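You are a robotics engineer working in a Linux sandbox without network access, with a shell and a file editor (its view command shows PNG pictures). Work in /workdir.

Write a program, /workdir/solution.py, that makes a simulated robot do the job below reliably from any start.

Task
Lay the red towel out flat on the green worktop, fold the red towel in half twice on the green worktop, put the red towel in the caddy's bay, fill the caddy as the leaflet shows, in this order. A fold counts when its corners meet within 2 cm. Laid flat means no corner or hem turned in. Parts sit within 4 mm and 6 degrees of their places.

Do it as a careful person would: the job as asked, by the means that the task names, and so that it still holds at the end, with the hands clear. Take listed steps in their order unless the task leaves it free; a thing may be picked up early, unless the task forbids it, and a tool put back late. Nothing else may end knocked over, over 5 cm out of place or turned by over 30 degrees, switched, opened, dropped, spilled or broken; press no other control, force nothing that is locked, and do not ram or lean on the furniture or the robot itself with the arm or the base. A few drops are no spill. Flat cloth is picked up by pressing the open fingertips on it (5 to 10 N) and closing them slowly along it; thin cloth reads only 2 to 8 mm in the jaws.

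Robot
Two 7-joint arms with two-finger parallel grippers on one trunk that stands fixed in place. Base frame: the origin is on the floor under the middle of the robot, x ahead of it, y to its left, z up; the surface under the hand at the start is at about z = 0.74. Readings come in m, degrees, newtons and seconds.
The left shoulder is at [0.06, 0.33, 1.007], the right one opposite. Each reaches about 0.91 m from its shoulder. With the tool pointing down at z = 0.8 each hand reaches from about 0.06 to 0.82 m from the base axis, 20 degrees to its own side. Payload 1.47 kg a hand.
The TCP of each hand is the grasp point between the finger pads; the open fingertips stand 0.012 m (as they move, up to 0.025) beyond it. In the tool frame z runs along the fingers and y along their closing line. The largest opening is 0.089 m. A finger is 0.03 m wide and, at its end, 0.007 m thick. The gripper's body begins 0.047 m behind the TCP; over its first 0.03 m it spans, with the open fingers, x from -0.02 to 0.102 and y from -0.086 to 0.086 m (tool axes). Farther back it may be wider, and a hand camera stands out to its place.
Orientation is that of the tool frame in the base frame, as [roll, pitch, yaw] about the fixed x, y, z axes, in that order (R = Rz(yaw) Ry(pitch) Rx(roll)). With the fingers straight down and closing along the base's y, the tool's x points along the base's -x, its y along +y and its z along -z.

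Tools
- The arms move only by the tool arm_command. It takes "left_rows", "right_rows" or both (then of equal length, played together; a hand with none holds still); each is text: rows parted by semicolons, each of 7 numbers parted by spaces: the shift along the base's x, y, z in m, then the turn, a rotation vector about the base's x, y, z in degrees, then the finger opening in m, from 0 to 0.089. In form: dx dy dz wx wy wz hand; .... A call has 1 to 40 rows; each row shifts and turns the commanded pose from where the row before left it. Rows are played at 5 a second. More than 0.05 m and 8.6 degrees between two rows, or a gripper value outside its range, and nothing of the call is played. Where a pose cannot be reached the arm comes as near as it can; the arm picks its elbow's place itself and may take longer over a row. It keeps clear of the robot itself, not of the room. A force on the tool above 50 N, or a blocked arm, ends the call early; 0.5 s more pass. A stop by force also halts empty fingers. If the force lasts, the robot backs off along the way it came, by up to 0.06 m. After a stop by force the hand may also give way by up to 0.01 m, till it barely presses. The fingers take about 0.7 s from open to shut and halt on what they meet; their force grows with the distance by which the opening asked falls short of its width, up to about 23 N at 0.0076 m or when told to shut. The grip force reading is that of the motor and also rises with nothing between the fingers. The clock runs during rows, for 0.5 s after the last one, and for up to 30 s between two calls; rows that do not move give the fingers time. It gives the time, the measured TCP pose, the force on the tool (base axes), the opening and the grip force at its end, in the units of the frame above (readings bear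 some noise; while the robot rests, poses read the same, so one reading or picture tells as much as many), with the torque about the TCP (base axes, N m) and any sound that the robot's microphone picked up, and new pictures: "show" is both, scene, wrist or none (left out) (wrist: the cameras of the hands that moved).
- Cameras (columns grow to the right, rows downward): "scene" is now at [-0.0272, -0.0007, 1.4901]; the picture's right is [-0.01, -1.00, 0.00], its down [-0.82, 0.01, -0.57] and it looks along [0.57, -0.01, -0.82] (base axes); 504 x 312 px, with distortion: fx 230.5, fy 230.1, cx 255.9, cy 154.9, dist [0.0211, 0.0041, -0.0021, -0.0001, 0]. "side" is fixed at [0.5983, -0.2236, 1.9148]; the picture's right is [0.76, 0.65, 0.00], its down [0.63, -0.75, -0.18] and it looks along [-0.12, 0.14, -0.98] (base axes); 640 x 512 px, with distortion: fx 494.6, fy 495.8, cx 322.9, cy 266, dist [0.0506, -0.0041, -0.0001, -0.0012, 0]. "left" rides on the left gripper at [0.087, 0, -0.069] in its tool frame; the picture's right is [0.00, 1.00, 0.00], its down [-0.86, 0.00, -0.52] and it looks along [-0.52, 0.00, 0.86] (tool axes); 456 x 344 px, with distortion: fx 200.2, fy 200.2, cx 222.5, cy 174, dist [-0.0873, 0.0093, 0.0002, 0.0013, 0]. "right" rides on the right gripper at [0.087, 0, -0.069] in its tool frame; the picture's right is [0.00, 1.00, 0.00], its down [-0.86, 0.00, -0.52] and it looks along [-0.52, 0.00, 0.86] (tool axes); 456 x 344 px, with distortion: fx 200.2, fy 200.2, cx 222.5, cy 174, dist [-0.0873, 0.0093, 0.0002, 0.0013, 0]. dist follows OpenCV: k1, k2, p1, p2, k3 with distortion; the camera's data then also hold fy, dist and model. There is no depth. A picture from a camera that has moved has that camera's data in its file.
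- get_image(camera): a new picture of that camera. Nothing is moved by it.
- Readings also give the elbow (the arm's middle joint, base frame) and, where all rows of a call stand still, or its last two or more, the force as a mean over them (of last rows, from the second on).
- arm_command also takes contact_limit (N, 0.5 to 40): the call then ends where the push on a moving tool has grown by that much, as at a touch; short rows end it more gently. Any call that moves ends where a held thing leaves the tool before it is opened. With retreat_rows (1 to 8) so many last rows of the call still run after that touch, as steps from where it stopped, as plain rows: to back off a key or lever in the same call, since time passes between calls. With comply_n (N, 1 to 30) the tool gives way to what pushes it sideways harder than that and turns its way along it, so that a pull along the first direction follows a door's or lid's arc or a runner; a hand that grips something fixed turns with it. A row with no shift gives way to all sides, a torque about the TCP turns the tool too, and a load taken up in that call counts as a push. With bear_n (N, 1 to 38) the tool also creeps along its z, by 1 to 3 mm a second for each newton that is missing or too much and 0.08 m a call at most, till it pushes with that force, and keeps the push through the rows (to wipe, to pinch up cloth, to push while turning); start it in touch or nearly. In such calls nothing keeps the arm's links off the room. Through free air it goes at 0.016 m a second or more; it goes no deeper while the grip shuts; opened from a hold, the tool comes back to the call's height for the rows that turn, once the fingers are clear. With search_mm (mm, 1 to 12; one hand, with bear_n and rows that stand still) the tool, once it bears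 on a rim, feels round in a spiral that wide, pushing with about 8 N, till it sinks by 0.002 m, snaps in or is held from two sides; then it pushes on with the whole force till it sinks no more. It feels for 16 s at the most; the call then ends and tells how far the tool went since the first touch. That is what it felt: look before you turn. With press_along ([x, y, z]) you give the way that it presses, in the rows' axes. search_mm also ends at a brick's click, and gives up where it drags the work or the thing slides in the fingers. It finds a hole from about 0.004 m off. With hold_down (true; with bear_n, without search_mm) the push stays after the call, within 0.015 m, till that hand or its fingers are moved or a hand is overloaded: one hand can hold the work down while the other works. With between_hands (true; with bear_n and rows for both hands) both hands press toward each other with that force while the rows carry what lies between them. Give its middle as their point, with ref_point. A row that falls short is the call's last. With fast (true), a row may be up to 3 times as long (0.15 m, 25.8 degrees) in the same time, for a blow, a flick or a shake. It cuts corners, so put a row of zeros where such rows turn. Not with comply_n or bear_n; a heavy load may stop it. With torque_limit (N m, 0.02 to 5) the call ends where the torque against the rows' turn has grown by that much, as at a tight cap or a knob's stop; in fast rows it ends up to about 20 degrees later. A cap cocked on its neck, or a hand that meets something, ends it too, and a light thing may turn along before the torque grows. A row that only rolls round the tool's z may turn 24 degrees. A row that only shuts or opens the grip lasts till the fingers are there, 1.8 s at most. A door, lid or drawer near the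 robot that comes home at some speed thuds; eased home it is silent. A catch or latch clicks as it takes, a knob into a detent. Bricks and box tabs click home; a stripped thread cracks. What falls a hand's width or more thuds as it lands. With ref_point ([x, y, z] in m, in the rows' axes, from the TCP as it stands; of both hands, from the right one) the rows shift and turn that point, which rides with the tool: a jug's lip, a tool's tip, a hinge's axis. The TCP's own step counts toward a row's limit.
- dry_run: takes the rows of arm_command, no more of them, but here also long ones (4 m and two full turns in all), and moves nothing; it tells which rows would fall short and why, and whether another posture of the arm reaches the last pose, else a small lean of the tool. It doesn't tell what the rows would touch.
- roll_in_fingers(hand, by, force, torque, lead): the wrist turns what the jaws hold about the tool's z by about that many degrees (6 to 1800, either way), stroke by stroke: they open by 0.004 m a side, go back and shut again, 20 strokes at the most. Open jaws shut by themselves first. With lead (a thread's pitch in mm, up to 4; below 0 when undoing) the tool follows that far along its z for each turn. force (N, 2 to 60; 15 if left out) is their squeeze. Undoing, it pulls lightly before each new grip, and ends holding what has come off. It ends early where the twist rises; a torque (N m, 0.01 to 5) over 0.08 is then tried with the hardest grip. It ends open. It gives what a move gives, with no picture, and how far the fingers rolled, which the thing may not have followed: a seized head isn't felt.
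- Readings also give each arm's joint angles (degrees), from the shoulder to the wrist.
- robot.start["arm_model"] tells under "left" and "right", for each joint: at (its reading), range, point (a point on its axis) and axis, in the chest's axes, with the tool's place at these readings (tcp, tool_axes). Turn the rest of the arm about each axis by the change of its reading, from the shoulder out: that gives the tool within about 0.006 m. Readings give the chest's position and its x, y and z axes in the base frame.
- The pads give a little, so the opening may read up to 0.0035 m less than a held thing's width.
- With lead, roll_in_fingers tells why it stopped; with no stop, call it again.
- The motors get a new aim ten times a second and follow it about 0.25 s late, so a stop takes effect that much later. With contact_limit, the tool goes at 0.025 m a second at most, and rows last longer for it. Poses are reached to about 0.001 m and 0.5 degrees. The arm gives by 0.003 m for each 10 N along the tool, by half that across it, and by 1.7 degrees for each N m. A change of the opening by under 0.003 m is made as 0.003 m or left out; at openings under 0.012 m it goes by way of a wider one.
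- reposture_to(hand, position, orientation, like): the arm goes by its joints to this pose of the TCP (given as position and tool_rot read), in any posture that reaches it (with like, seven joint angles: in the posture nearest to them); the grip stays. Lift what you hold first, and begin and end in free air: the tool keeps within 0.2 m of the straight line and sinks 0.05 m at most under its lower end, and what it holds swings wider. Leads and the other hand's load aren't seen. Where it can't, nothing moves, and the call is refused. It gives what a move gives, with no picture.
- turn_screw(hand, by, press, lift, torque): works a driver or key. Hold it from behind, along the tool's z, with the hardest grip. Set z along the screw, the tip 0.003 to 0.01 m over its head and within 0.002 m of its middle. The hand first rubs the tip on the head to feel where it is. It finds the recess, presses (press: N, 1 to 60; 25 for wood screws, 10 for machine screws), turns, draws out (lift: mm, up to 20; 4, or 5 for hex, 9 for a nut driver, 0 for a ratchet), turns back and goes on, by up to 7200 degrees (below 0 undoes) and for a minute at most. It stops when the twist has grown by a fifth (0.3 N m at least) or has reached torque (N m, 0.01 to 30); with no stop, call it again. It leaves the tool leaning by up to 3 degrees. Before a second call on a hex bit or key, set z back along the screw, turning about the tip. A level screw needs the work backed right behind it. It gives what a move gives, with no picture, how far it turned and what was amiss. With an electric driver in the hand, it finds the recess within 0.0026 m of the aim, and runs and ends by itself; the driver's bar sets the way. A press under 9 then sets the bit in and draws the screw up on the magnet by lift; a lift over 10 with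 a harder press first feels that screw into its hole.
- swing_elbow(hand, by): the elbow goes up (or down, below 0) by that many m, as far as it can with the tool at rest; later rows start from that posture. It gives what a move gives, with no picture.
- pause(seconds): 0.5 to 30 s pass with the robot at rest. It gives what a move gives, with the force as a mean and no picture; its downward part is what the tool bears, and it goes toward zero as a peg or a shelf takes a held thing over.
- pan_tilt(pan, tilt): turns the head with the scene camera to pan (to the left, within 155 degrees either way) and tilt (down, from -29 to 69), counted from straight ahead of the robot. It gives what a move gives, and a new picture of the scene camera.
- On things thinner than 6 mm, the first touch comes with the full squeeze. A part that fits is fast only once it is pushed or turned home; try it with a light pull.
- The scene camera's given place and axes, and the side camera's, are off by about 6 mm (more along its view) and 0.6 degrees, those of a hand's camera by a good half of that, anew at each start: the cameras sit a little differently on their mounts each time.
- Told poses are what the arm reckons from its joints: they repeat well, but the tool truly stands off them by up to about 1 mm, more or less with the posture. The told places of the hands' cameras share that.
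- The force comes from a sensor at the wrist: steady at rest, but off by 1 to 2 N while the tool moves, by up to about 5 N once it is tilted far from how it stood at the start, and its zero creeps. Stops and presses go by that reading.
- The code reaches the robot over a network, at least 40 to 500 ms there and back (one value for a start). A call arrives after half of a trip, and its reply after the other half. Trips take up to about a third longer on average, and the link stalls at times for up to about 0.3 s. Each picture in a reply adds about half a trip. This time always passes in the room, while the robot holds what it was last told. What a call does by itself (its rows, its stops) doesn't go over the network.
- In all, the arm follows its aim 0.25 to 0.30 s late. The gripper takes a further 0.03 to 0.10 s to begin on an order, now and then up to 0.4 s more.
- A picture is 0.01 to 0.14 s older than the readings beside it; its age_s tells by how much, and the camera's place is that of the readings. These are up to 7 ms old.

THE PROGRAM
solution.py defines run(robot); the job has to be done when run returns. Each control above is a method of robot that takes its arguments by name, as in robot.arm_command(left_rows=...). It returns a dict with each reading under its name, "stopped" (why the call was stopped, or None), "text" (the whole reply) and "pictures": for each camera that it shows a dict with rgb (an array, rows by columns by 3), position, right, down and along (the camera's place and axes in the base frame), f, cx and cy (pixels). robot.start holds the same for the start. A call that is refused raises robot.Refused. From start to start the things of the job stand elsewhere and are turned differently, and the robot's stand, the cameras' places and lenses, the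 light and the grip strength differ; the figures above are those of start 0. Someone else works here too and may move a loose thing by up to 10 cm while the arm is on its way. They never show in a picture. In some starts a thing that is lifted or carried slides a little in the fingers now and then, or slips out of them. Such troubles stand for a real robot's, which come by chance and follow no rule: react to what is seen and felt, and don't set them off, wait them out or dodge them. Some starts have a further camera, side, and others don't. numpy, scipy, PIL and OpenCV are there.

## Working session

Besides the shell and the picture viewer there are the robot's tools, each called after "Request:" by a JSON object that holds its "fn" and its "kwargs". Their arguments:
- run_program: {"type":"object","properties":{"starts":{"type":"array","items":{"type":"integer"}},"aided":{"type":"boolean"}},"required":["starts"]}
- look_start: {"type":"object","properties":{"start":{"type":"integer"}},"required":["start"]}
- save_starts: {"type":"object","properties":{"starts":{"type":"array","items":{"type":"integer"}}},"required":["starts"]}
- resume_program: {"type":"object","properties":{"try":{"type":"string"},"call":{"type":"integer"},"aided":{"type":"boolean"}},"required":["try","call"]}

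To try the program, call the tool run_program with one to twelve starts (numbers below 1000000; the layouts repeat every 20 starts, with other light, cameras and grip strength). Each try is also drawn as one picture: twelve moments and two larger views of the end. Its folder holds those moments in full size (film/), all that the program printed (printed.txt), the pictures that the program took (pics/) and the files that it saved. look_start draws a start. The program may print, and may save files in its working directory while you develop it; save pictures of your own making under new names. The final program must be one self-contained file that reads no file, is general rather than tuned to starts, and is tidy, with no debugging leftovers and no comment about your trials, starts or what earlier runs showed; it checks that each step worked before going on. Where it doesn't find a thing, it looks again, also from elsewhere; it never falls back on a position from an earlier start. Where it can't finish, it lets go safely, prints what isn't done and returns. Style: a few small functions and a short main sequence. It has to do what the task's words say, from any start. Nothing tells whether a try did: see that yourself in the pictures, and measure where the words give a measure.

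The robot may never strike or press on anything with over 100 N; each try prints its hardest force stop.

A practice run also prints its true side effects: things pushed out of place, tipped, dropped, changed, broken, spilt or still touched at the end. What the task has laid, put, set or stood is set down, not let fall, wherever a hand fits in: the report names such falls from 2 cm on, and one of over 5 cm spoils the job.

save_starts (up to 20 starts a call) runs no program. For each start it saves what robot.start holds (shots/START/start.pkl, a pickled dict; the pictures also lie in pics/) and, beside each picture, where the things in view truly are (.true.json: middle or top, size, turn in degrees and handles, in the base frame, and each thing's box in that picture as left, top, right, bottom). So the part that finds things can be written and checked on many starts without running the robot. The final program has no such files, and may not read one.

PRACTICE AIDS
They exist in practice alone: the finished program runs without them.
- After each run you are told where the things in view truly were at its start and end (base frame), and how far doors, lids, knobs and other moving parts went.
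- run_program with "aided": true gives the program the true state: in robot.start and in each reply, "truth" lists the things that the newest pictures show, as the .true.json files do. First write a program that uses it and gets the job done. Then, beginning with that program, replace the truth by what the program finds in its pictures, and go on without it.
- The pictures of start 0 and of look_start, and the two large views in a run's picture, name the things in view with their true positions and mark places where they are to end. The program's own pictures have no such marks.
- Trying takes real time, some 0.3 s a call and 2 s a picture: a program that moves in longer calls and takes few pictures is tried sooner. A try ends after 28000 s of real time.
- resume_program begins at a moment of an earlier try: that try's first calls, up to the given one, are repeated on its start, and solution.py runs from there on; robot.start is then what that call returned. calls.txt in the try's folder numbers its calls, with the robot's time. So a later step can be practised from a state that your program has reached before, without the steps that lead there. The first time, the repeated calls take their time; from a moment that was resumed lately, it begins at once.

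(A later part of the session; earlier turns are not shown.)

```bash
cd /workdir; python3 dev/t28.py 55 | cut -c1-230; python3 dev/t37.py 55
```

```text
129 0.075 10 15 f4.3 sk-8.4 sk-3.2 sk-1.9 sk-0.6 tugs2 shear2,-1 p29,29 F1 3,0|5,1 p24,29 
   #104 corner 413,121,89 -5,14|4,1 #108 [51,58]>-5,5 rel17 
   #118 stack 157,228 -9,10|3,1 halves 6,-8 MAX 17 p103 LB0.01 rai18 han25 in 19 ope15 bay 6740 0 #138 stowed MAX 19 | END MAX 19 
130 0.089 5 5 f43.2 scrape#41 f4.6 sk1.2 tugs5 shear2,3 p24,24 F1 3,1|4,2 p24,24 
   #105 corner 504,100,88 -4,6|3,1 #108 [51,58]>-2,-4 rel14 
   #118 stack 154,224 -9,10|4,1 halves -2,4 MAX 14 p88 LB0.38 rai108 han235 in 97 ope100 bay 5471 0 #139 stowed MAX 100 | END MAX 100 
131 0.075 5 5 f6.2 sk9.8 sk9.9 sk7.1 tugs3 shear7,4 p27,27 F1 -4,-3|-4,-6 p25,25 
   #92 corner 413,214,90 -4,-2|1,-1 #95 [51,58]>-2,-1 rel9 
   #105 stack 157,228 -5,-2|2,-4 halves -6,-1 MAX 9 p80 LB0.08 rai19 han19 in 19 ope17 bay 3941 0 #127 stowed MAX 19 | END MAX 19 
132 0.089 10 5 f29.4 scrape#43 f4.0 sk0.0 tugs5 shear2,-3 p23,28 F1 15,6|0,4 p23,37 
   #110 corner 455,194,90 -7,8|-1,3 #113 [51,58]>-5,3 rel11 
   #123 stack 160,229 2,-31|-2,3 halves 8,-6 MAX 31 p115 LB0.0 rai33 han32 in 33 ope34 bay 4559 0 #143 stowed MAX 35 | END MAX 35 
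133 0.075 10 5 f5.5 sk-5.5 sk-0.0 tugs1 shear-2,2 p28,24 F1 2,0|5,1 p24,24 
   #70 corner 551,172,89 -5,7|4,0 #73 [51,58]>-5,-2 rel27 
   #83 stack 160,225 -12,22|4,1 halves -8,12 MAX 27 p72 LB0.02 rai19 han23 in 21 ope24 bay 4638 0 #103 stowed MAX 20 | END MAX 20 
134 0.089 5 15 f5.2 sk6.1 tugs3 shear9,6 p24,24 F1 -7,-4|-8,-4 p24,29 
   #79 corner 416,194,91 -7,-4|5,0 #82 [51,58]>-3,-4 rel10 
   #92 stack 154,227 -7,-4|8,-5 halves 4,-2 MAX 12 p77 LB0.04 rai16 han18 in 21 ope22 bay 5118 0 #114 stowed MAX 22 | END MAX 22 
135 0.075 5 15 f3.6 sk0.0 tugs3 shear5,0 p26,29 F1 -4,-4|-5,-1 p26,26 
   #79 corner 549,116,90 -5,-4|5,-5 #82 [51,58]>-8,-4 rel13 
   #92 stack 155,226 -5,-4|6,-8 halves -2,-4 MAX 11 p134 LB0.05 rai22 han21 in 22 ope16 REC bay 5397 0 #114 stowed MAX 16 | END MAX 16 
136 0.089 5 15 f4.8 sk0.5 tugs3 shear-3,0 p25,25 F1 -4,-1|-3,-2 p25,27 
   #78 corner 504,129,90 -4,0|3,0 #81 [51,58]>-5,-6 rel13 
   #91 stack 154,225 -4,-2|8,-7 halves -6,0 MAX 13 p107 LB0.16 rai15 han20 in 17 ope16 REC bay 5992 0 #113 stowed MAX 16 | END MAX 16 
137 0.075 5 15 f5.7 sk1.7 tugs3 shear4,6 p67,25 ope514 p25 F1 -10,-1|-6,-4 p25,35 
   #87 corner 503,145,91 -11,-1|-2,1 #90 [51,58]>-7,-3 rel11 
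   #100 stack 154,222 -11,-1|4,-4 halves 0,-4 MAX 11 p112 LB0.2 rai15 han19 in 19 ope18 bay 5978 0 #120 stowed MAX 18 | END MAX 18 
138 0.089 10 15 f33.0 scrape#50 f4.1 sk-6.9 sk-4.1 sk-2.0 sk0.0 tugs7 shear-1,3 p24,24 F1 5,1|8,2 p24,28 
   #135 corner 448,69,90 -5,9|7,2 #138 [51,58]>-5,-2 rel26 
   #148 stack 153,226 -5,10|8,1 halves 0,4 MAX 18 p76 LB0.0 rai33 han40 in 31 ope29 bay 4744 0 #168 stowed MAX 21 | END MAX 21 
141 0.089 10 15 f8.7 scrape#46 f4.6 sk-0.5 tugs5 shear-3,-2 p29,29 F1 -7,0|-2,-1 p23,23 
   #116 corner 556,90,89 -6,0|7,0 #119 [51,58]>-5,-7 rel19 
   #129 stack 157,228 -6,1|4,3 halves -4,7 MAX 11 p108 LB0.0 rai18 han19 in 21 ope24 REC bay 4022 0 #151 stowed MAX 24 | END MAX 24 
142 0.075 10 15 f5.1 sk10.2 sk7.0 tugs3 shear2,6 p25,25 F1 -1,-1|-5,-5 p25,25 
   #86 corner 504,165,90 -1,-1|5,0 #89 [51,58]>-4,-5 rel7 
   #99 stack 154,223 -2,-1|6,-5 halves -1,-2 MAX 8 p108 LB0.0 rai13 han14 in 16 ope14 REC bay 5400 0 #122 stowed MAX 13 | END MAX 13 
055_start129
   #111 relea z2    -3,-1,-2     -12,12,0     -3,2,1      MAX 17
   #118 stack z2    -3,-1,-2     -12,12,0     -3,2,1      MAX 17 p103
   #126 raise z77   -2,-1,-1     -2,9,14      0,1,12      MAX 18
   #128 hangi z236  3,11,-2      8,4,14       -1,-4,18    MAX 25
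   #131 in ba z7    -2,-5,-1     6,10,8       -2,7,8      MAX 19
   #138 stowe z8    -2,1,-2      10,16,-2     4,11,3      MAX 19
055_start130
   #111 relea z2    -4,-1,-2     -4,0,1       5,-10,3     MAX 14
   #118 stack z2    -4,-1,-2     -4,0,1       5,-10,3     MAX 14 p88
   #126 raise z76   61,-1,-76    4,5,15       7,-2,17     MAX 108
   #128 hangi z248  31,41,-213   -1,2,14      -11,-2,14   MAX 235
   #131 in ba z6    -62,74,0     15,16,1      7,15,4      MAX 97
   #139 stowe z6    -67,73,0     15,16,0      11,13,2     MAX 100
055_start131
   #98 relea z3    -4,-2,-3     -8,0,2       -7,-4,3     MAX 9
   #105 stack z3    -5,-2,-3     -9,0,2       -7,-4,2     MAX 9 p80
   #114 raise z82   -10,-7,-5    -5,0,10      -4,-4,13    MAX 19
   #117 hangi z252  -1,11,-8     -3,8,8       -8,8,9      MAX 19
   #120 in ba z20   -12,0,1      1,11,-7      -1,13,-4    MAX 19
   #127 stowe z11   -12,-2,1     0,12,5       -4,9,7      MAX 19
055_start132
   #116 relea z1    0,-3,-1      -6,-7,4      -5,2,8      MAX 11
   #123 stack z1    2,-3,-1      -6,-11,2     -8,20,-1    MAX 31 p115
   #132 raise z77   0,-4,-1      -3,-18,13    -3,15,14    MAX 33
   #134 hangi z245  0,1,-2       -21,6,2      7,4,18      MAX 32
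   #136 in ba z6    -5,-1,0      -14,14,5     19,14,4     MAX 33
   #143 stowe z6    -7,4,0       -17,9,8      16,1,0      MAX 35
055_start133
   #76 relea z1    -4,-1,-1     0,-1,2       12,-23,3    MAX 27
   #83 stack z1    -4,-1,-1     0,-1,2       12,-23,3    MAX 27 p72
   #92 raise z92   -4,-6,-4     1,-1,2       2,-19,1     MAX 19
   #94 hangi z266  -3,5,-6      -3,-1,2      -23,-3,-3   MAX 23
   #96 in ba z11   -6,2,-4      -3,-2,3      -20,-1,5    MAX 21
   #103 stowe z11   -10,3,-5     -1,-2,1      -18,-8,-5   MAX 20
055_start134
   #85 relea z2    -7,-4,-2     -6,-1,3      2,-7,2      MAX 10
   #92 stack z2    -7,-4,-2     -4,-2,1      4,-7,1      MAX 12 p77
   #101 raise z88   4,-13,-9     1,-4,4       4,-5,3      MAX 16
   #105 hangi z262  -8,-5,-15    -6,1,1       -11,-6,3    MAX 18
   #107 in ba z13   -16,-12,-7   -5,0,3       -6,-2,5     MAX 21
   #114 stowe z6    -17,-3,0     0,2,1        3,3,6       MAX 22
055_start135
   #85 relea z1    -5,-4,-1     -8,-3,2      -1,-11,6    MAX 13
   #92 stack z1    -5,-4,-1     -7,-2,2      -1,-10,4    MAX 11 p134
   #100 raise z80   2,-7,-2      -3,-4,9      8,-11,17    MAX 22
   #102 hangi z258  2,0,-3       -8,4,7       -17,-3,5    MAX 21
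   #104 in ba z7    -6,-8,-1     -2,12,6      -10,7,8     MAX 22
   #114 stowe z6    -8,-4,0      -2,10,3      -8,7,5      MAX 16
055_start136
   #84 relea z2    -4,-2,-2     -12,1,5      -4,-5,2     MAX 13
   #91 stack z2    -4,-2,-2     -12,2,5      -4,-5,2     MAX 13 p107
   #99 raise z78   -5,-3,-2     -4,-1,13     -2,-6,11    MAX 15
   #101 hangi z255  1,6,-4       -9,3,11      -14,0,8     MAX 20
   #103 in ba z9    -6,-3,-3     -4,11,7      -9,6,8      MAX 17
   #113 stowe z8    -7,-2,-2     -3,13,1      -7,2,2      MAX 16
055_start137 p25
   #93 relea z0    -11,-1,0     -9,-2,4      -6,-5,3     MAX 11
   #100 stack z0    -11,-1,0     -8,-2,3      -4,-6,3     MAX 11 p112
   #108 raise z76   -2,-6,1      0,-3,13      3,-6,13     MAX 15
   #110 hangi z254  -1,2,-1      -11,-1,10    -16,-5,9    MAX 19
   #113 in ba z6    -11,-7,0     -3,9,7       -7,8,8      MAX 19
   #120 stowe z7    -12,-3,-1    -2,12,1      -3,9,3      MAX 18
055_start138
   #141 relea z0    -8,-2,0      -7,-1,10     4,-20,14    MAX 26
   #148 stack z0    -8,-1,0      -6,1,5       -1,-9,15    MAX 18 p76
   #156 raise z70   0,-3,-4      -2,-1,15     -6,-5,28    MAX 33
   #159 hangi z240  3,-8,-1      -3,8,13      -3,21,26    MAX 40
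   #161 in ba z10   -5,2,-4      12,-1,7      22,2,11     MAX 31
   #168 stowe z7    -3,1,-1      8,-1,6       12,3,14     MAX 21
055_start141
   #122 relea z2    -6,0,-2      -16,-1,11    -6,-3,6     MAX 19
   #129 stack z2    -6,1,-2      -9,6,2       -5,9,4      MAX 11 p108
   #137 raise z79   -2,-4,-1     -4,3,13      -2,7,13     MAX 18
   #139 hangi z252  -3,3,-5      -5,3,13      -2,1,14     MAX 19
   #141 in ba z20   -10,-3,-2    3,12,1       7,9,3       MAX 21
   #151 stowe z16   -9,-2,1      6,13,1       10,13,2     MAX 24
055_start142
   #92 relea z4    -2,-1,-4     -5,0,1       0,-5,1      MAX 7
   #99 stack z4    -2,-1,-4     -5,0,1       1,-5,1      MAX 8 p108
   #107 raise z85   -4,-4,-5     -6,0,7       -4,-4,7     MAX 13
   #109 hangi z253  3,3,2        -4,5,12      -8,3,10     MAX 14
   #112 in ba z6    -5,-2,0      1,10,9       -3,8,10     MAX 16
   #122 stowe z7    -7,0,-1      2,9,3        -1,7,6      MAX 13
```

```bash
cd /workdir; cat src/g_towel.py; cat src/z_main.py; cat dev/m9.py; cat dev/zs.py; cat dev/mk.sh
```

```text
# ---------------------------------------------------------------- pinching cloth

TOUCH = TABLE + 0.029
SIDE = {LEFT: 1, RIGHT: -1}
RIDGE = 0.052


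def work_corner(scene):
    """The near right corner of the place where the towel is worked on."""
    return np.array([max(scene.room.front + 0.03, 0.27), free_from(scene) + 0.035])


def stand_aside(arms, scene):
    """Take the right hand, low down, out from under the left arm and out of its view."""
    travel(arms, RIGHT, pose((max(scene.room.front + 0.1, 0.35), free_from(scene) - 0.12), 0.87, 0, OPEN), 0.87)


def slide_fingers(arms, hands, openings, force, one_sided):
    """Go through openings with the fingertips pressed on the cloth; one-sided, the right finger stays where it is."""
    rows = {}
    for hand in hands:
        sway, drift = attitude(arms.at(hand)).apply([[0.0006, 0, 0], [0, -0.5 * one_sided, 0]])
        rows[hand] = [[*(drift * change + sway * (-1) ** n), 0, 0, 0, opening]
                      for n, (opening, change) in enumerate(zip(openings, np.diff([openings[0]] + openings)))]
    arms.play(rows, bear_n=force)


def pinch(arms, grips, force=7, one_sided=False):
    """Set the open fingertips on the cloth and close them along it."""
    arms.move({hand: [changed(grip, (0, 0, 0.025)), grip] for hand, grip in grips.items()})
    wide = next(iter(grips.values()))[6]
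    slide_fingers(arms, grips, [wide, *np.arange(wide, 0.0125, -0.007), 0, 0], force, one_sided)


def smooth_out(arms, hands, wide, force=3.5, one_sided=False):
    """Open the fingers on the cloth so that they wipe the pinched ridge flat, and lift them off."""
    slide_fingers(arms, hands, [0, 0, 0, 0.013, *np.linspace(0.02, wide, int(wide / 0.009) + 1)], force, one_sided)
    SNAP(arms, 'opened'); [arms.look(h) for h in hands]  #DEV
    arms.move({hand: [changed(arms.at(hand), (0, 0, 0.06))] for hand in hands}, step=0.03)


def stroke(arms, scene, points, headings):
    """The poses that take the left hand's shut fingertips through these points and turn them so, with the hand best placed."""
    def cost(poses):
        if not all(wrist_allows(LEFT, p) and reachable(LEFT, p) for p in poses):
            return np.inf
        tight = max(0.03 - min(clearance(scene, p) for p in poses), 0)
        return 50 * tight + abs(poses[0][3] - arms.at(LEFT)[3]) / 300 + max(abs(p[3] - azimuth(LEFT, p)) for p in poses) / 200

    choices = [[over_tips(in_reach(LEFT, pose(xy, TOUCH + 0.005, heading + turn, 0))) for xy, heading in zip(points, headings)]
               for turn in range(-360, 361, 90)]
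    return min(choices, key=cost)


def drag(arms, poses):
    """Press the left hand's fingertips on the cloth at the first pose and draw it along through the others."""
    travel(arms, LEFT, changed(poses[0], z=0.81), 0.85)
    arms.move({LEFT: poses[:1]}, 0.02)
    arms.move({LEFT: poses[:1] * 3 + poses}, 0.018, bear_n=5)
    arms.move({LEFT: [changed(arms.at(LEFT), (0, 0, 0.06))]}, 0.03)


def has_cloth(arms, hand):
    return arms.opening[hand] == 0 and arms.width(hand) > 0.0013


def over_tips(p):
    """The pose moved so that its shut fingertips come where its TCP was."""
    return changed(p, -0.02 * attitude(p).apply(UP)[:2])


def holding(hand, xy, z, heading, lean=0):
    """The pose whose shut fingertips are over this place, leant so far to the left of the heading."""
    return over_tips(in_reach(hand, pose(xy, z, heading, 0, lean * unit(heading + 90)), heading if z < TOUCH + 0.01 else None))


def carry(arms, paths, step=0.035, rest=0):
    if arms.move(paths, step, rest) or not all(has_cloth(arms, hand) for hand in paths):
        raise Failed("the towel slipped")


def look_at_towel(arms, scene, hand, spot, height):
    """The towel's outline, from over this spot or else from higher up over the whole free worktop."""
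    for xy, up in ((spot, height), (work_corner(scene) + [0.15, 0.25], 0.55), (work_corner(scene) + [0.15, -0.1], 0.55)):
        try:
            return Cloth(look_from(arms, hand, xy, up), scene)
        except Failed as failure:
            missing = failure
    raise missing


def survey_towel(arms, scene):
    """The towel's outline; if the first view cuts it off, from higher up and over that side."""
    spot = work_corner(scene) + [0.18, 0.27]
    cloth = look_at_towel(arms, scene, LEFT, spot, 0.5)
    if cloth.visible.all():
        return cloth
    return look_at_towel(arms, scene, LEFT, spot + 0.07 * unit(bearing(cloth.edge[~cloth.visible].mean(0) - spot)), 0.56)


def let_everything_go(arms, scene):
    """Lower whatever the hands still hold onto the free worktop, open them and take them away."""
    aloft = [hand for hand in SIDE if has_cloth(arms, hand) and arms.at(hand)[2] > TOUCH + 0.03]
    if aloft:
        middle = np.mean([arms.at(hand)[:2] for hand in aloft], axis=0)
        corner = work_corner(scene)
        shift = np.array([corner[0] + 0.15, max(middle[1], corner[1] + 0.06)]) - middle
        over = {hand: changed(arms.at(hand), shift, z=max(arms.at(hand)[2], 0.95)) for hand in aloft}
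        arms.move({hand: [changed(arms.at(hand), z=p[2]), holding(hand, p, p[2], p[3])] for hand, p in over.items()}, 0.03)
        arms.move({hand: [holding(hand, p, TOUCH + 0.005, p[3])] for hand, p in over.items()}, 0.02, contact_limit=4)
    arms.move({hand: [changed(arms.at(hand), opening=0.07)] for hand in SIDE}, rest=2)
    for hand in sorted(SIDE, key=lambda hand: -arms.at(hand)[2]):
        park(arms, hand)


# ---------------------------------------------------------------- laying the towel flat

def flaw(tip):
    """How unlike a flat corner of the towel a tip of the outline is."""
    return abs(tip.angle - 92) / 50 + 100 * tip.bent + 30 * tip.blunt + 2 * max(tip.askew - 0.38, 0)


def tug(arms, scene, cloth, goal, inward):
    """Draw the towel to a goal by the tip that points most that way; the worktop's friction rolls its folds out."""
    rim = [Tip(xy, bearing(cloth.middle - xy), 180, 0.02, 0.01, 1) for xy in cloth.edge[cloth.visible][::30]]
    for tip in sorted(cloth.tips() + rim, key=lambda tip: flaw(tip) + abs(wrap(bearing(cloth.middle - tip.xy) - inward)) / 30):
        start = tip.xy + 0.03 * unit(tip.inward)
        turn = np.clip(wrap(inward + wrap(bearing(tip.xy - goal) - inward) / 3 - tip.inward), -80, 80)
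        poses = stroke(arms, scene, [start, goal], [tip.inward, tip.inward + turn])
        if start[0] > scene.room.front + 0.015 and length(poses[0][4:6]) < 35 and clearance(scene, poses[0]) > 0.005:
            log('draw', round(flaw(tip), 2), tip)  #DEV
            return drag(arms, poses)
    raise Failed("the towel lies out of reach")


def pull_end(arms, scene, cloth, end, goal):
    """Draw the open towel to a goal by the middle of its right (0) or left (1) end; gives its new outline."""
    heading = cloth.lengthwise()
    start = cloth.sides(heading)[0][end].mean(0) + (0.03, -0.03)[end] * unit(heading)
    drag(arms, stroke(arms, scene, [start, goal], [heading, 90]))
    return survey_towel(arms, scene)


def bring_in(arms, scene, cloth):
    """Draw the open towel to where it lies along the worktop and both hands reach it; gives its new outline."""
    goal = work_corner(scene) + [TOWEL_WIDTH / 2 + 0.035, 0.03]
    for _ in range(3):
        if abs(cloth.lengthwise() - 90) > 25 or cloth.middle[1] < goal[1] + 0.25:
            cloth = pull_end(arms, scene, cloth, 1, np.array([goal[0], min(goal[1] + 0.54, scene.room.left - 0.1)]))
        cloth = pull_end(arms, scene, cloth, 0, goal)
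        if abs(cloth.lengthwise() - 90) < 8 and cloth.edge[:, 0].min() > scene.room.front + 0.012:
            break
    return cloth


def scrape(arms, scene, cloth, place):
    """Draw the towel round till a place on its hem hangs over the worktop's front edge, which opens it, and back."""
    radius, start = max(length(place - cloth.middle) - 0.11, 0.05), bearing(place - cloth.middle) % 360
    hub = np.array([scene.room.front + 0.025 + radius, free_from(scene) + 0.27])
    turns = np.linspace(start, 180, 6)
    points = [middle + radius * unit(turn) for middle, turn in zip(np.linspace(cloth.middle, hub, 6), turns)]
    log('scrape', place, start)  #DEV
    drag(arms, stroke(arms, scene, points + [points[-1] + [0.16, 0]], [*turns, 180]))


def square_up(arms, scene, cloth):
    """Pull a little at the flat towel's corners till it has just the slight skew that folding takes out; gives its new outline."""
    for end in (1, -1, 1, -1):
        skew = cloth.skew() - 0.004
        log('skew', round(skew * 1000 + 4, 1))  #DEV
        if abs(skew) < 0.0045:
            break
        outward = end * turned([TOWEL_LENGTH, np.copysign(TOWEL_WIDTH, skew)], cloth.lengthwise())
        start = cloth.middle + 0.43 * outward
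        drag(arms, stroke(arms, scene, [start, start + (abs(skew) + 0.005) * outward / length(outward)], [bearing(outward)] * 2))
        cloth = survey_towel(arms, scene)
    return cloth


def lay_flat(arms, scene):
    """Tug the towel toward each corner of the free worktop in turn, and open its hems, till it lies flat; gives its outline."""
    room = scene.room
    near, far = max(room.front + 0.07, 0.27), min(room.front + 0.4, 0.71)
    right = free_from(scene) + 0.04
    left = min(room.left - 0.1, right + 0.62)
    goals = [((near, right), 55), ((far, left), -125), ((far, right + 0.02), 125), ((near, left), -55)]
    stand_aside(arms, scene)
    cloth, allowed = survey_towel(arms, scene), 0.0075
    for goal, inward in goals * 4:
        if cloth.is_open():
            cloth = bring_in(arms, scene, cloth)
            log('laid')  #DEV
        if not cloth.is_open():
            tug(arms, scene, cloth, np.array(goal), inward)
        elif (place := cloth.turned_in(allowed)) is None:
            return square_up(arms, scene, cloth)
        else:
            scrape(arms, scene, cloth, place)
            allowed = min(allowed + 0.0015, 0.0105)
        cloth = survey_towel(arms, scene)
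    raise Failed("the towel did not come to lie flat")


# ---------------------------------------------------------------- folding

def fingertips(p):
    return p[:3] + 0.025 * attitude(p).apply(UP)


def tipped(point, heading, opening=0, lean=(0, 0)):
    """The pose whose fingertips are at this point."""
    p = pose(point, point[2], heading, opening, lean)
    return changed(p, p[:3] - fingertips(p))


def backed(p, by):
    return changed(p, -by * attitude(p).apply(UP))


def on_line(middle, z, heading, span):
    """The poses of both hands on the ends of a line, cameras facing apart."""
    ends = {hand: middle + side * unit(heading) * span / 2 for hand, side in SIDE.items()}
    return {hand: holding(hand, end, z, turnable(hand, end, heading + 90 - SIDE[hand] * 90)) for hand, end in ends.items()}


def pinch_ridge(arms, cloth, grips):
    """Pinch the cloth with both hands at these poses, set right by a close look."""
    for hand, z in ((LEFT, 0.92), (RIGHT, 0.83)):
        travel(arms, hand, changed(grips[hand], z=z), 0.86)
    arms.move({hand: [changed(grip, z=0.83)] for hand, grip in grips.items()})
    grips = {hand: changed(grip, cloth.drift(arms.look(hand), grip[:2]), opening=RIDGE) for hand, grip in grips.items()}
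    if np.isnan(list(grips.values())).any():
        raise Failed("the towel has been moved")
    log('aim', [np.round(g[:2]*1000,1).tolist() for g in grips.values()])  #DEV
    for aside, thickest in ((0, 0.0042), (0.003, 0.0042), (-0.003, 0.009)):
        pinch(arms, {hand: changed(grip, aside * unit(grip[3] + 90)) for hand, grip in grips.items()})
        log('pinched', [arms.width(h) for h in grips]); [arms.look(h) for h in grips]  #DEV
        grips = {hand: grip for hand, grip in grips.items() if not 0.0013 < arms.width(hand) < thickest}
        if not grips:
            return
        smooth_out(arms, grips, RIDGE)
    raise Failed("the fold line could not be pinched")


def fold_lengthwise(arms, scene, flat):
    """Lift the towel by its long middle line, so that the halves hang together, and draw them out as a strip."""
    ends = flat.halving_line(90, 0.016)
    span, heading = length(ends[1] - ends[0]), bearing(ends[1] - ends[0])
    pinch_ridge(arms, flat, on_line(ends.mean(0), TOUCH + 0.002, heading, span))
    hang_at, half = work_corner(scene) + [0.235, TOWEL_LENGTH / 2], TOWEL_WIDTH / 2
    path = (0, half + 0.006), (0.005, half - 0.023), (0.1, half - 0.055), (half + 0.045, 0.021), (half + 0.08, 0.003)
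    legs = [on_line(ends.mean(0), 0.83, heading, span)] + [on_line(hang_at - [back, 0], TOUCH + up, 90, span) for back, up in path]
    carry(arms, {hand: [leg[hand] for leg in legs[:2]] for hand in SIDE}, 0.03, 3)
    carry(arms, {hand: [leg[hand] for leg in legs[2:]] for hand in SIDE}, 0.025)
    arms.move({LEFT: [changed(legs[-1][LEFT], (-0.3 * RIDGE, 0), opening=0.6 * RIDGE)]}, 0.006, 1)
    arms.move({LEFT: [changed(arms.at(LEFT), (-0.01, 0), z=0.92)]}, 0.025)
    SNAP(arms, 'doubled')  #DEV


def hand_over(arms):
    """Let the left hand take the fold beside the right one and raise the strip's end; gives the point that the right one held."""
    corner = np.append(fingertips(arms.at(RIGHT))[:2] + [0.04, 0], TABLE + 0.075)
    carry(arms, {RIGHT: [tipped(corner, -90)]}, 0.02)
    astride = tipped(corner + [0, 0.036, -0.035], 90, 0.07, (0, -45))
    travel(arms, LEFT, backed(astride, 0.09), 0.9)
    arms.move({LEFT: [astride]}, 0.02)
    carry(arms, {LEFT: [changed(astride, opening=0.03), changed(astride, opening=0)]}, rest=2)
    arms.move({RIGHT: [tipped(corner, -90, 0.025)]}, rest=1)
    arms.move({RIGHT: [tipped(corner + [0, -0.05, 0.03], -90, 0.025)]}, 0.025)
    rise = np.array([0.03, 0, 0.137])
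    carry(arms, {LEFT: [changed(astride, rise, opening=0)]}, 0.025)
    return corner + rise


def take_end(arms, corner):
    """Gather both layers of the hanging end in the right hand, stroke them toward their corners and take them over."""
    def jaws(lower, deeper, aside, opening):
        level = tipped(corner + [-aside, 0.012, -0.057], -90, opening, (0, 70))
        return changed(level, attitude(level).apply([lower, 0, deeper]))

    arms.move({RIGHT: [jaws(0.008, -0.09, 0.016, OPEN)]}, rest=2)
    arms.move({RIGHT: [jaws(0.008, 0.022, 0.016, OPEN)]}, 0.02)
    arms.move({RIGHT: [jaws(0.008, 0.022, 0.008, 0.055), jaws(0.008, 0.022, 0, 0.03), jaws(0.008, 0.022, 0, 0.013)]}, rest=2)
    arms.move({RIGHT: [jaws(0.025, 0.003, 0, 0.013), jaws(0.025, 0.003, 0, 0)]}, 0.012, 2)
    log('pinched', [arms.width(h) for h in SIDE])  #DEV
    if not 0.0013 < arms.width(RIGHT) < 0.006:
        raise Failed("the strip's end was not caught")
    loose = changed(arms.at(LEFT), opening=0.03)
    arms.move({LEFT: [loose]}, rest=1)
    arms.move({LEFT: [backed(loose, 0.09)]}, 0.025)
    arms.look(RIGHT)  #DEV


def draw_strip(arms, scene):
    """Draw the strip straight, up to the caddy; gives the far corner of its free end and its bearing."""
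    park(arms, LEFT)
    x, y, _ = fingertips(arms.at(RIGHT))
    goal = on_caddy(scene.caddy, box(*CADDY_HALF))[:, 1].max() - 0.03
    carry(arms, {RIGHT: [tipped((x, y - 0.03, TABLE + 0.19), -90), tipped((x + 0.025, goal, TABLE + 0.17), 0)]}, 0.025)
    strip = look_at_towel(arms, scene, LEFT, (x + 0.02, goal + 0.29), 0.3)
    park(arms, LEFT)
    return strip.far_left()


def fold_over(arms, corner, heading, margins):
    """Turn the held end over onto the free one, again till the stripes show that they meet, and let go."""
    def at(across, along, z):
        return tipped(np.append(corner + turned([across, along], heading + 90), TABLE + z), heading - 90)

    hold, half = np.array([0.051, 0.058]), TOWEL_LENGTH / 2 - 0.005
    for attempt in range(3):
        across, reach = hold[0], half - hold[1]
        back = [at(across, half - 0.75 * reach, 0.55 * reach), at(across, half - 0.2 * reach, 0.95 * reach), at(across, half + 0.04, 0.9 * reach)]
        arc = [at(across, half - ahead * reach, up * reach) for ahead, up in ((0, 1.1), (0.63, 0.8), (0.88, 0.45), (0.95, 0.2))]
        carry(arms, {RIGHT: (back if attempt else []) + arc + [at(*hold, 0.016)]}, 0.02, 1)
        beyond = overhang(arms.look(RIGHT), corner, heading + 90, margins)
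        log('landing', hold * 1000, beyond * 1000)  #DEV
        if (abs(beyond + [0.006, 0.004]) < [0.014, 0.017]).all():
            break
        hold += (beyond + [0.006, 0.004]) * [1, 0.6]
    here, way = arms.at(RIGHT), unit(heading)
    arms.move({RIGHT: [changed(here, 0.008 * way, opening=0.02)]}, rest=2)
    arms.move({RIGHT: [changed(here, 0.045 * way, z=here[2] + up, opening=0.02) for up in (0, 0.03)]}, 0.012)
    SNAP(arms, 'released')  #DEV
    arms.move({RIGHT: [at(0.018, 0.05, 0.045), at(0.018, 0.05, 0.015), at(0.012, 0.012, 0.012)]}, 0.015)
    arms.play({RIGHT: [[0] * 7] * 4}, bear_n=3)
    arms.move({RIGHT: [at(0.012, 0.012, 0.08)]}, 0.025)


def fold_twice(arms, scene, flat):
    """Fold the flat towel along its length and then across it; gives the place of the stack."""
    fold_lengthwise(arms, scene, flat)
    take_end(arms, hand_over(arms))
    corner, heading = draw_strip(arms, scene)
    log('corner', corner * 1000, heading, flat.margins() * 1000)  #DEV
    fold_over(arms, corner, heading, flat.margins())
    return corner + turned([0.075, 0.1], heading + 90)


# ---------------------------------------------------------------- stowing

def look_at_stack(arms, scene, spot):
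    """The outline of the twice folded towel, which is only this small if its layers cover each other."""
    stack = look_at_towel(arms, scene, RIGHT, spot, 0.27)
    size = np.ptp(stack.frame(0)[1], axis=0)
    log('stack', size * 1000)  #DEV
    if (abs(size - [TOWEL_WIDTH / 2, TOWEL_LENGTH / 2]) > [0.018, 0.012]).any():
        raise Failed("the towel's corners do not meet")
    return stack


def raise_end(arms, corner, heading):
    """Raise the pinched end of the stack; if a layer stays behind, lower it again. Tells whether it is up."""
    low = arms.at(RIGHT)
    arms.move({RIGHT: [changed(low, (0, 0, 0.03))]}, 0.015)
    carry(arms, {RIGHT: [in_reach(RIGHT, changed(low, (0, 0, 0.1)), heading)]}, 0.02, 2)
    plan = Plan(arms.look(RIGHT), corner - 0.2, corner + 0.2, step=0.002)
    under = (abs(turned(plan.xy - corner, -heading - 90) - [0.055, 0.0]) < [0.045, 0.02]).all(-1)
    log('left behind', np.mean(plan.red[under] > 0.45).round(2))  #DEV
    SNAP(arms, 'raised')  #DEV
    if np.mean(plan.red[under] > 0.45) < 0.4:
        return True
    arms.move({RIGHT: [changed(low, (*0.04 * unit(heading), 0.003))]}, 0.015)
    return False


def take_stack(arms, scene, spot):
    """Pinch all four layers at the end with the corners, whose finger stays where it is, and raise that end."""
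    for inset in (0.018, 0.011, 0.022, 0.015):
        stack = look_at_stack(arms, scene, spot)
        spot, (corner, heading) = stack.middle, stack.far_left()
        grip = pose(corner + turned([inset + WIDE / 2, 0.024], heading + 90), TOUCH + 0.005, heading, WIDE)
        travel(arms, RIGHT, changed(grip, z=0.83), 0.86)
        if not length(stack.drift(arms.look(RIGHT), grip[:2])) < 0.008:
            continue
        pinch(arms, {RIGHT: grip}, 18, one_sided=True)
        log('pinched', [arms.width(RIGHT)])  #DEV
        if 0.0065 < arms.width(RIGHT) < 0.018 and raise_end(arms, corner, heading):
            return
        smooth_out(arms, [RIGHT], 0.088, 5, one_sided=True)
    raise Failed("the folded towel could not be picked up")


def lay_in_bay(arms, scene):
    """Draw the held stack in over the caddy's rim, set its end down with the corners spread outward and wipe it flat."""
    def over_bay(ahead, aside, up, lean, roll=0):
        tips = np.append(on_caddy(scene.caddy, BAY) + turned([ahead, -aside], way), HOLE_FLOOR + up)
        return in_reach(RIGHT, tipped(tips, way, 0, turned([lean, -roll], way)), way)

    way, here = -45 + wrap(scene.caddy[2] + 135, 180), arms.at(RIGHT)
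    carry(arms, {RIGHT: [in_reach(RIGHT, changed(here, z=1.0, lean=20 * unit(here[3])), here[3]), over_bay(-0.09, 0.012, 0.26, 30)]}, 0.03, 2)
    SNAP(arms, 'hanging')  #DEV
    path = (-0.09, 0.012, 0.18, 30), (0, 0.02, 0.09, 25, 10), (0.06, 0.06, 0.045, 20, 25), (0.085, 0.042, 0.014, LEAN, 25), (0.085, 0.04, 0.013, LEAN)
    carry(arms, {RIGHT: [over_bay(*leg) for leg in path]}, 0.015)
    SNAP(arms, 'in bay')  #DEV
    arms.look(RIGHT)  #DEV
    smooth_out(arms, [RIGHT], 0.088, WIPE, one_sided=True)


def towel_in_bay(arms, scene):
    """The points of the red patch that lies most in the bay, if there is one, and which of them are in the bay."""
    middle = on_caddy(scene.caddy, BAY)
    plan = Plan(look_from(arms, RIGHT, middle + [0.02, 0], 0.34), middle - 0.25, middle + 0.25, RIM - 0.015, 0.002)
    in_bay = (abs(turned(plan.xy - middle, -scene.caddy[2])) < BAY_HALF + 0.006).all(-1)
    patches = blobs(ndimage.binary_closing(ndimage.binary_opening(plan.red > 0.7), iterations=4), 500)
    patch = max((p for p in patches if (p & in_bay).sum() > 300), key=lambda p: (p & in_bay).sum(), default=in_bay & False)
    log('bay', patch.sum(), (patch & ~in_bay).sum())  #DEV
    return plan.xy[patch], in_bay[patch]


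def stow(arms, scene, spot):
    """Put the folded towel that lies round a spot in the caddy's bay."""
    scene = scene._replace(caddy=locate_caddy(arms, scene.room))
    take_stack(arms, scene, spot)
    lay_in_bay(arms, scene)
    _, inside = towel_in_bay(arms, scene)
    log('stowed')  #DEV
    if inside.sum() < 3000 or (~inside).sum() > 100:
        raise Failed("the towel did not come to lie in the bay")


# ---------------------------------------------------------------- starting over

def pinch_top_layer(arms, grips):
    """Raise a ridge and shut the fingers ever higher up on it, till only its outer layer is between them."""
    pinch(arms, grips, 5)
    for _ in range(8):
        log('pinched', [arms.width(h) for h in grips])  #DEV
        thick = {hand: changed(arms.at(hand), opening=0.018) for hand in grips if arms.width(hand) > 0.0033}
        if not thick:
            return
        arms.move({hand: [p, p, changed(p, (0, 0, 0.005)), changed(p, (0, 0, 0.005), opening=0)] for hand, p in thick.items()}, rest=2)


def turn_over(arms, spots, heading, way, radius):
    """Pinch the top layer at these spots and turn it over, like a page, toward a bearing."""
    grips = {hand: changed(holding(hand, xy, TOUCH + 0.004, turnable(hand, xy, heading)), opening=0.066) for hand, xy in spots.items()}
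    for hand, grip in grips.items():
        travel(arms, hand, changed(grip, z=0.84), 0.88)
    pinch_top_layer(arms, grips)
    arc = [(radius * (1 - np.cos(angle)) * unit(way), TOUCH + 0.02 + 0.85 * radius * np.sin(angle)) for angle in np.radians([30, 60, 90, 120, 150, 180])]
    arms.move({hand: [holding(hand, spots[hand] + shift, z, grip[3]) for shift, z in arc] for hand, grip in grips.items()}, 0.025)
    arms.move({hand: [changed(arms.at(hand), opening=0.06)] for hand in grips}, rest=2)
    arms.move({hand: [changed(arms.at(hand), (0, 0, 0.07))] for hand in grips}, 0.03)
    SNAP(arms, 'turned')  #DEV


def take_from_bay(arms, scene, spot):
    """Lift the towel out of the bay by a spot and lay it on the free worktop."""
    grip = in_reach(RIGHT, pose(spot, TOUCH + 0.02, 0, 0.07), 0)
    travel(arms, RIGHT, changed(grip, (0, 0, 0.05)), 0.95)
    pinch(arms, {RIGHT: grip})
    way = ((0.15, 0.1), 1.1), ((0.15, 0.12), 0.95), ((0.15, 0.25), TOUCH + 0.02)
    arms.move({RIGHT: [holding(RIGHT, spot, 1.1, 0)] + [holding(RIGHT, work_corner(scene) + xy, z, 0) for xy, z in way]}, 0.03)
    arms.move({RIGHT: [changed(arms.at(RIGHT), opening=0.07)]}, rest=2)


def unfold(arms, scene):
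    """Take the towel out of the bay, and turn its folds open one by one."""
    points, inside = towel_in_bay(arms, scene)
    if inside.any():
        take_from_bay(arms, scene, points[inside][length(points[inside] - points[inside].mean(0)).argmin()])
    for _ in range(4):
        stand_aside(arms, scene)
        cloth = survey_towel(arms, scene)
        size = np.ptp(cloth.frame(cloth.lengthwise())[1], axis=0)
        log('unfold', round(cloth.area / TOWEL_LENGTH / TOWEL_WIDTH, 2), size)  #DEV
        if cloth.area > 0.7 * TOWEL_LENGTH * TOWEL_WIDTH:
            return
        if size[0] < 0.8 * TOWEL_LENGTH:
            cloth = pull_end(arms, scene, cloth, 1, work_corner(scene) + [0.17, 0.45])
            turn_over(arms, {LEFT: cloth.sides(90)[0][1].mean(0) - [0.02, 0.03]}, -90, -90, 0.2)
        else:
            cloth = bring_in(arms, scene, cloth)
            hem = cloth.sides(0)[0][1]
            spots = {hand: hem[abs(hem[:, 1] - cloth.middle[1] - 0.15 * side).argmin()] - [0.04, 0] for hand, side in SIDE.items()}
            turn_over(arms, spots, 0, 180, min(0.125, (spots[LEFT][0] - work_corner(scene)[0] + 0.01) / 2))


def put_towel_away(arms, scene):
    """Lay the towel flat, fold it twice and stow it, from the beginning again if a step does not work out."""
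    for attempt in range(4):
        try:
            if attempt:
                scene = scene._replace(caddy=locate_caddy(arms, scene.room))
                unfold(arms, scene)
            flat = lay_flat(arms, scene)
            return stow(arms, scene, fold_twice(arms, scene, flat))
        except Failed as failure:
            print(f"Attempt {attempt + 1} with the towel ended: {failure}.")
            log('FAILED', failure); SNAP(arms, 'failed')  #DEV
            let_everything_go(arms, scene)
    raise Failed("the towel did not work out")


# ---------------------------------------------------------------- the job

def run(robot):
    arms, scene = Arms(robot), None
    to_do = ["lay the towel flat, fold it twice and put it in the bay"] + [f"put the {item.name} in its hole" for item in LEAFLET_ORDER]
    try:
        scene = get_ready(arms)
        put_towel_away(arms, scene)
        to_do.pop(0)
        for index in range(len(LEAFLET_ORDER)):
            fill_hole(arms, scene.room, index)
            to_do.pop(0)
        park(arms, RIGHT)
        print("The job is done.")
    except Failed as failure:
        print(f"Stopped, since {failure}. Not done: {'; '.join(to_do) or 'take the hand away'}.")
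        if scene:
            with suppress(Failed):
                let_everything_go(arms, scene)
ORDER=[136,137,141,129,130,131,132,133,134,135,138,142]
K=ORDER.index(START) if START in ORDER else 0
WIDE=(0.089,0.075)[K%2]; WIPE=(5,10)[K//2%2]; LEAN=(15,5,15)[K//4%3]
log('variant',WIDE,WIPE,LEAN)
def run(robot):
    arms=Arms(robot); scene=get_ready(arms)
    try:
        flat=lay_flat(arms,scene); stow(arms,scene,fold_twice(arms,scene,flat))
    except Failed as f:
        log('FAILED',f); SNAP(arms,'failed')
import re
TRY,START=map(int,re.findall(r'(\d+)_start(\d+)',os.getcwd())[0])
def SNAP(arms,tag=''):
    r=arms.robot.get_image(camera='scene'); arms.n+=1
    cv2.imwrite(f'h{arms.n:03d}.png',r['pictures']['scene']['rgb'][...,::-1])
    for t in r.get('truth') or []:
        if t['name']=='red towel': arms.things['red towel']=t; log(f'#{arms.n} snap',np.round(np.array(t['own_corners'])*1000).astype(int).tolist(),tag)
# mk.sh main.py : dev build;  mk.sh : final build
cd /workdir
if [ -n "$1" ]; then cat src/[a-y]_*.py $1 > solution.py; else cat src/[a-z]_*.py | grep -v '#DEV' > solution.py; fi
python3 -m py_compile solution.py && wc -l solution.py
```

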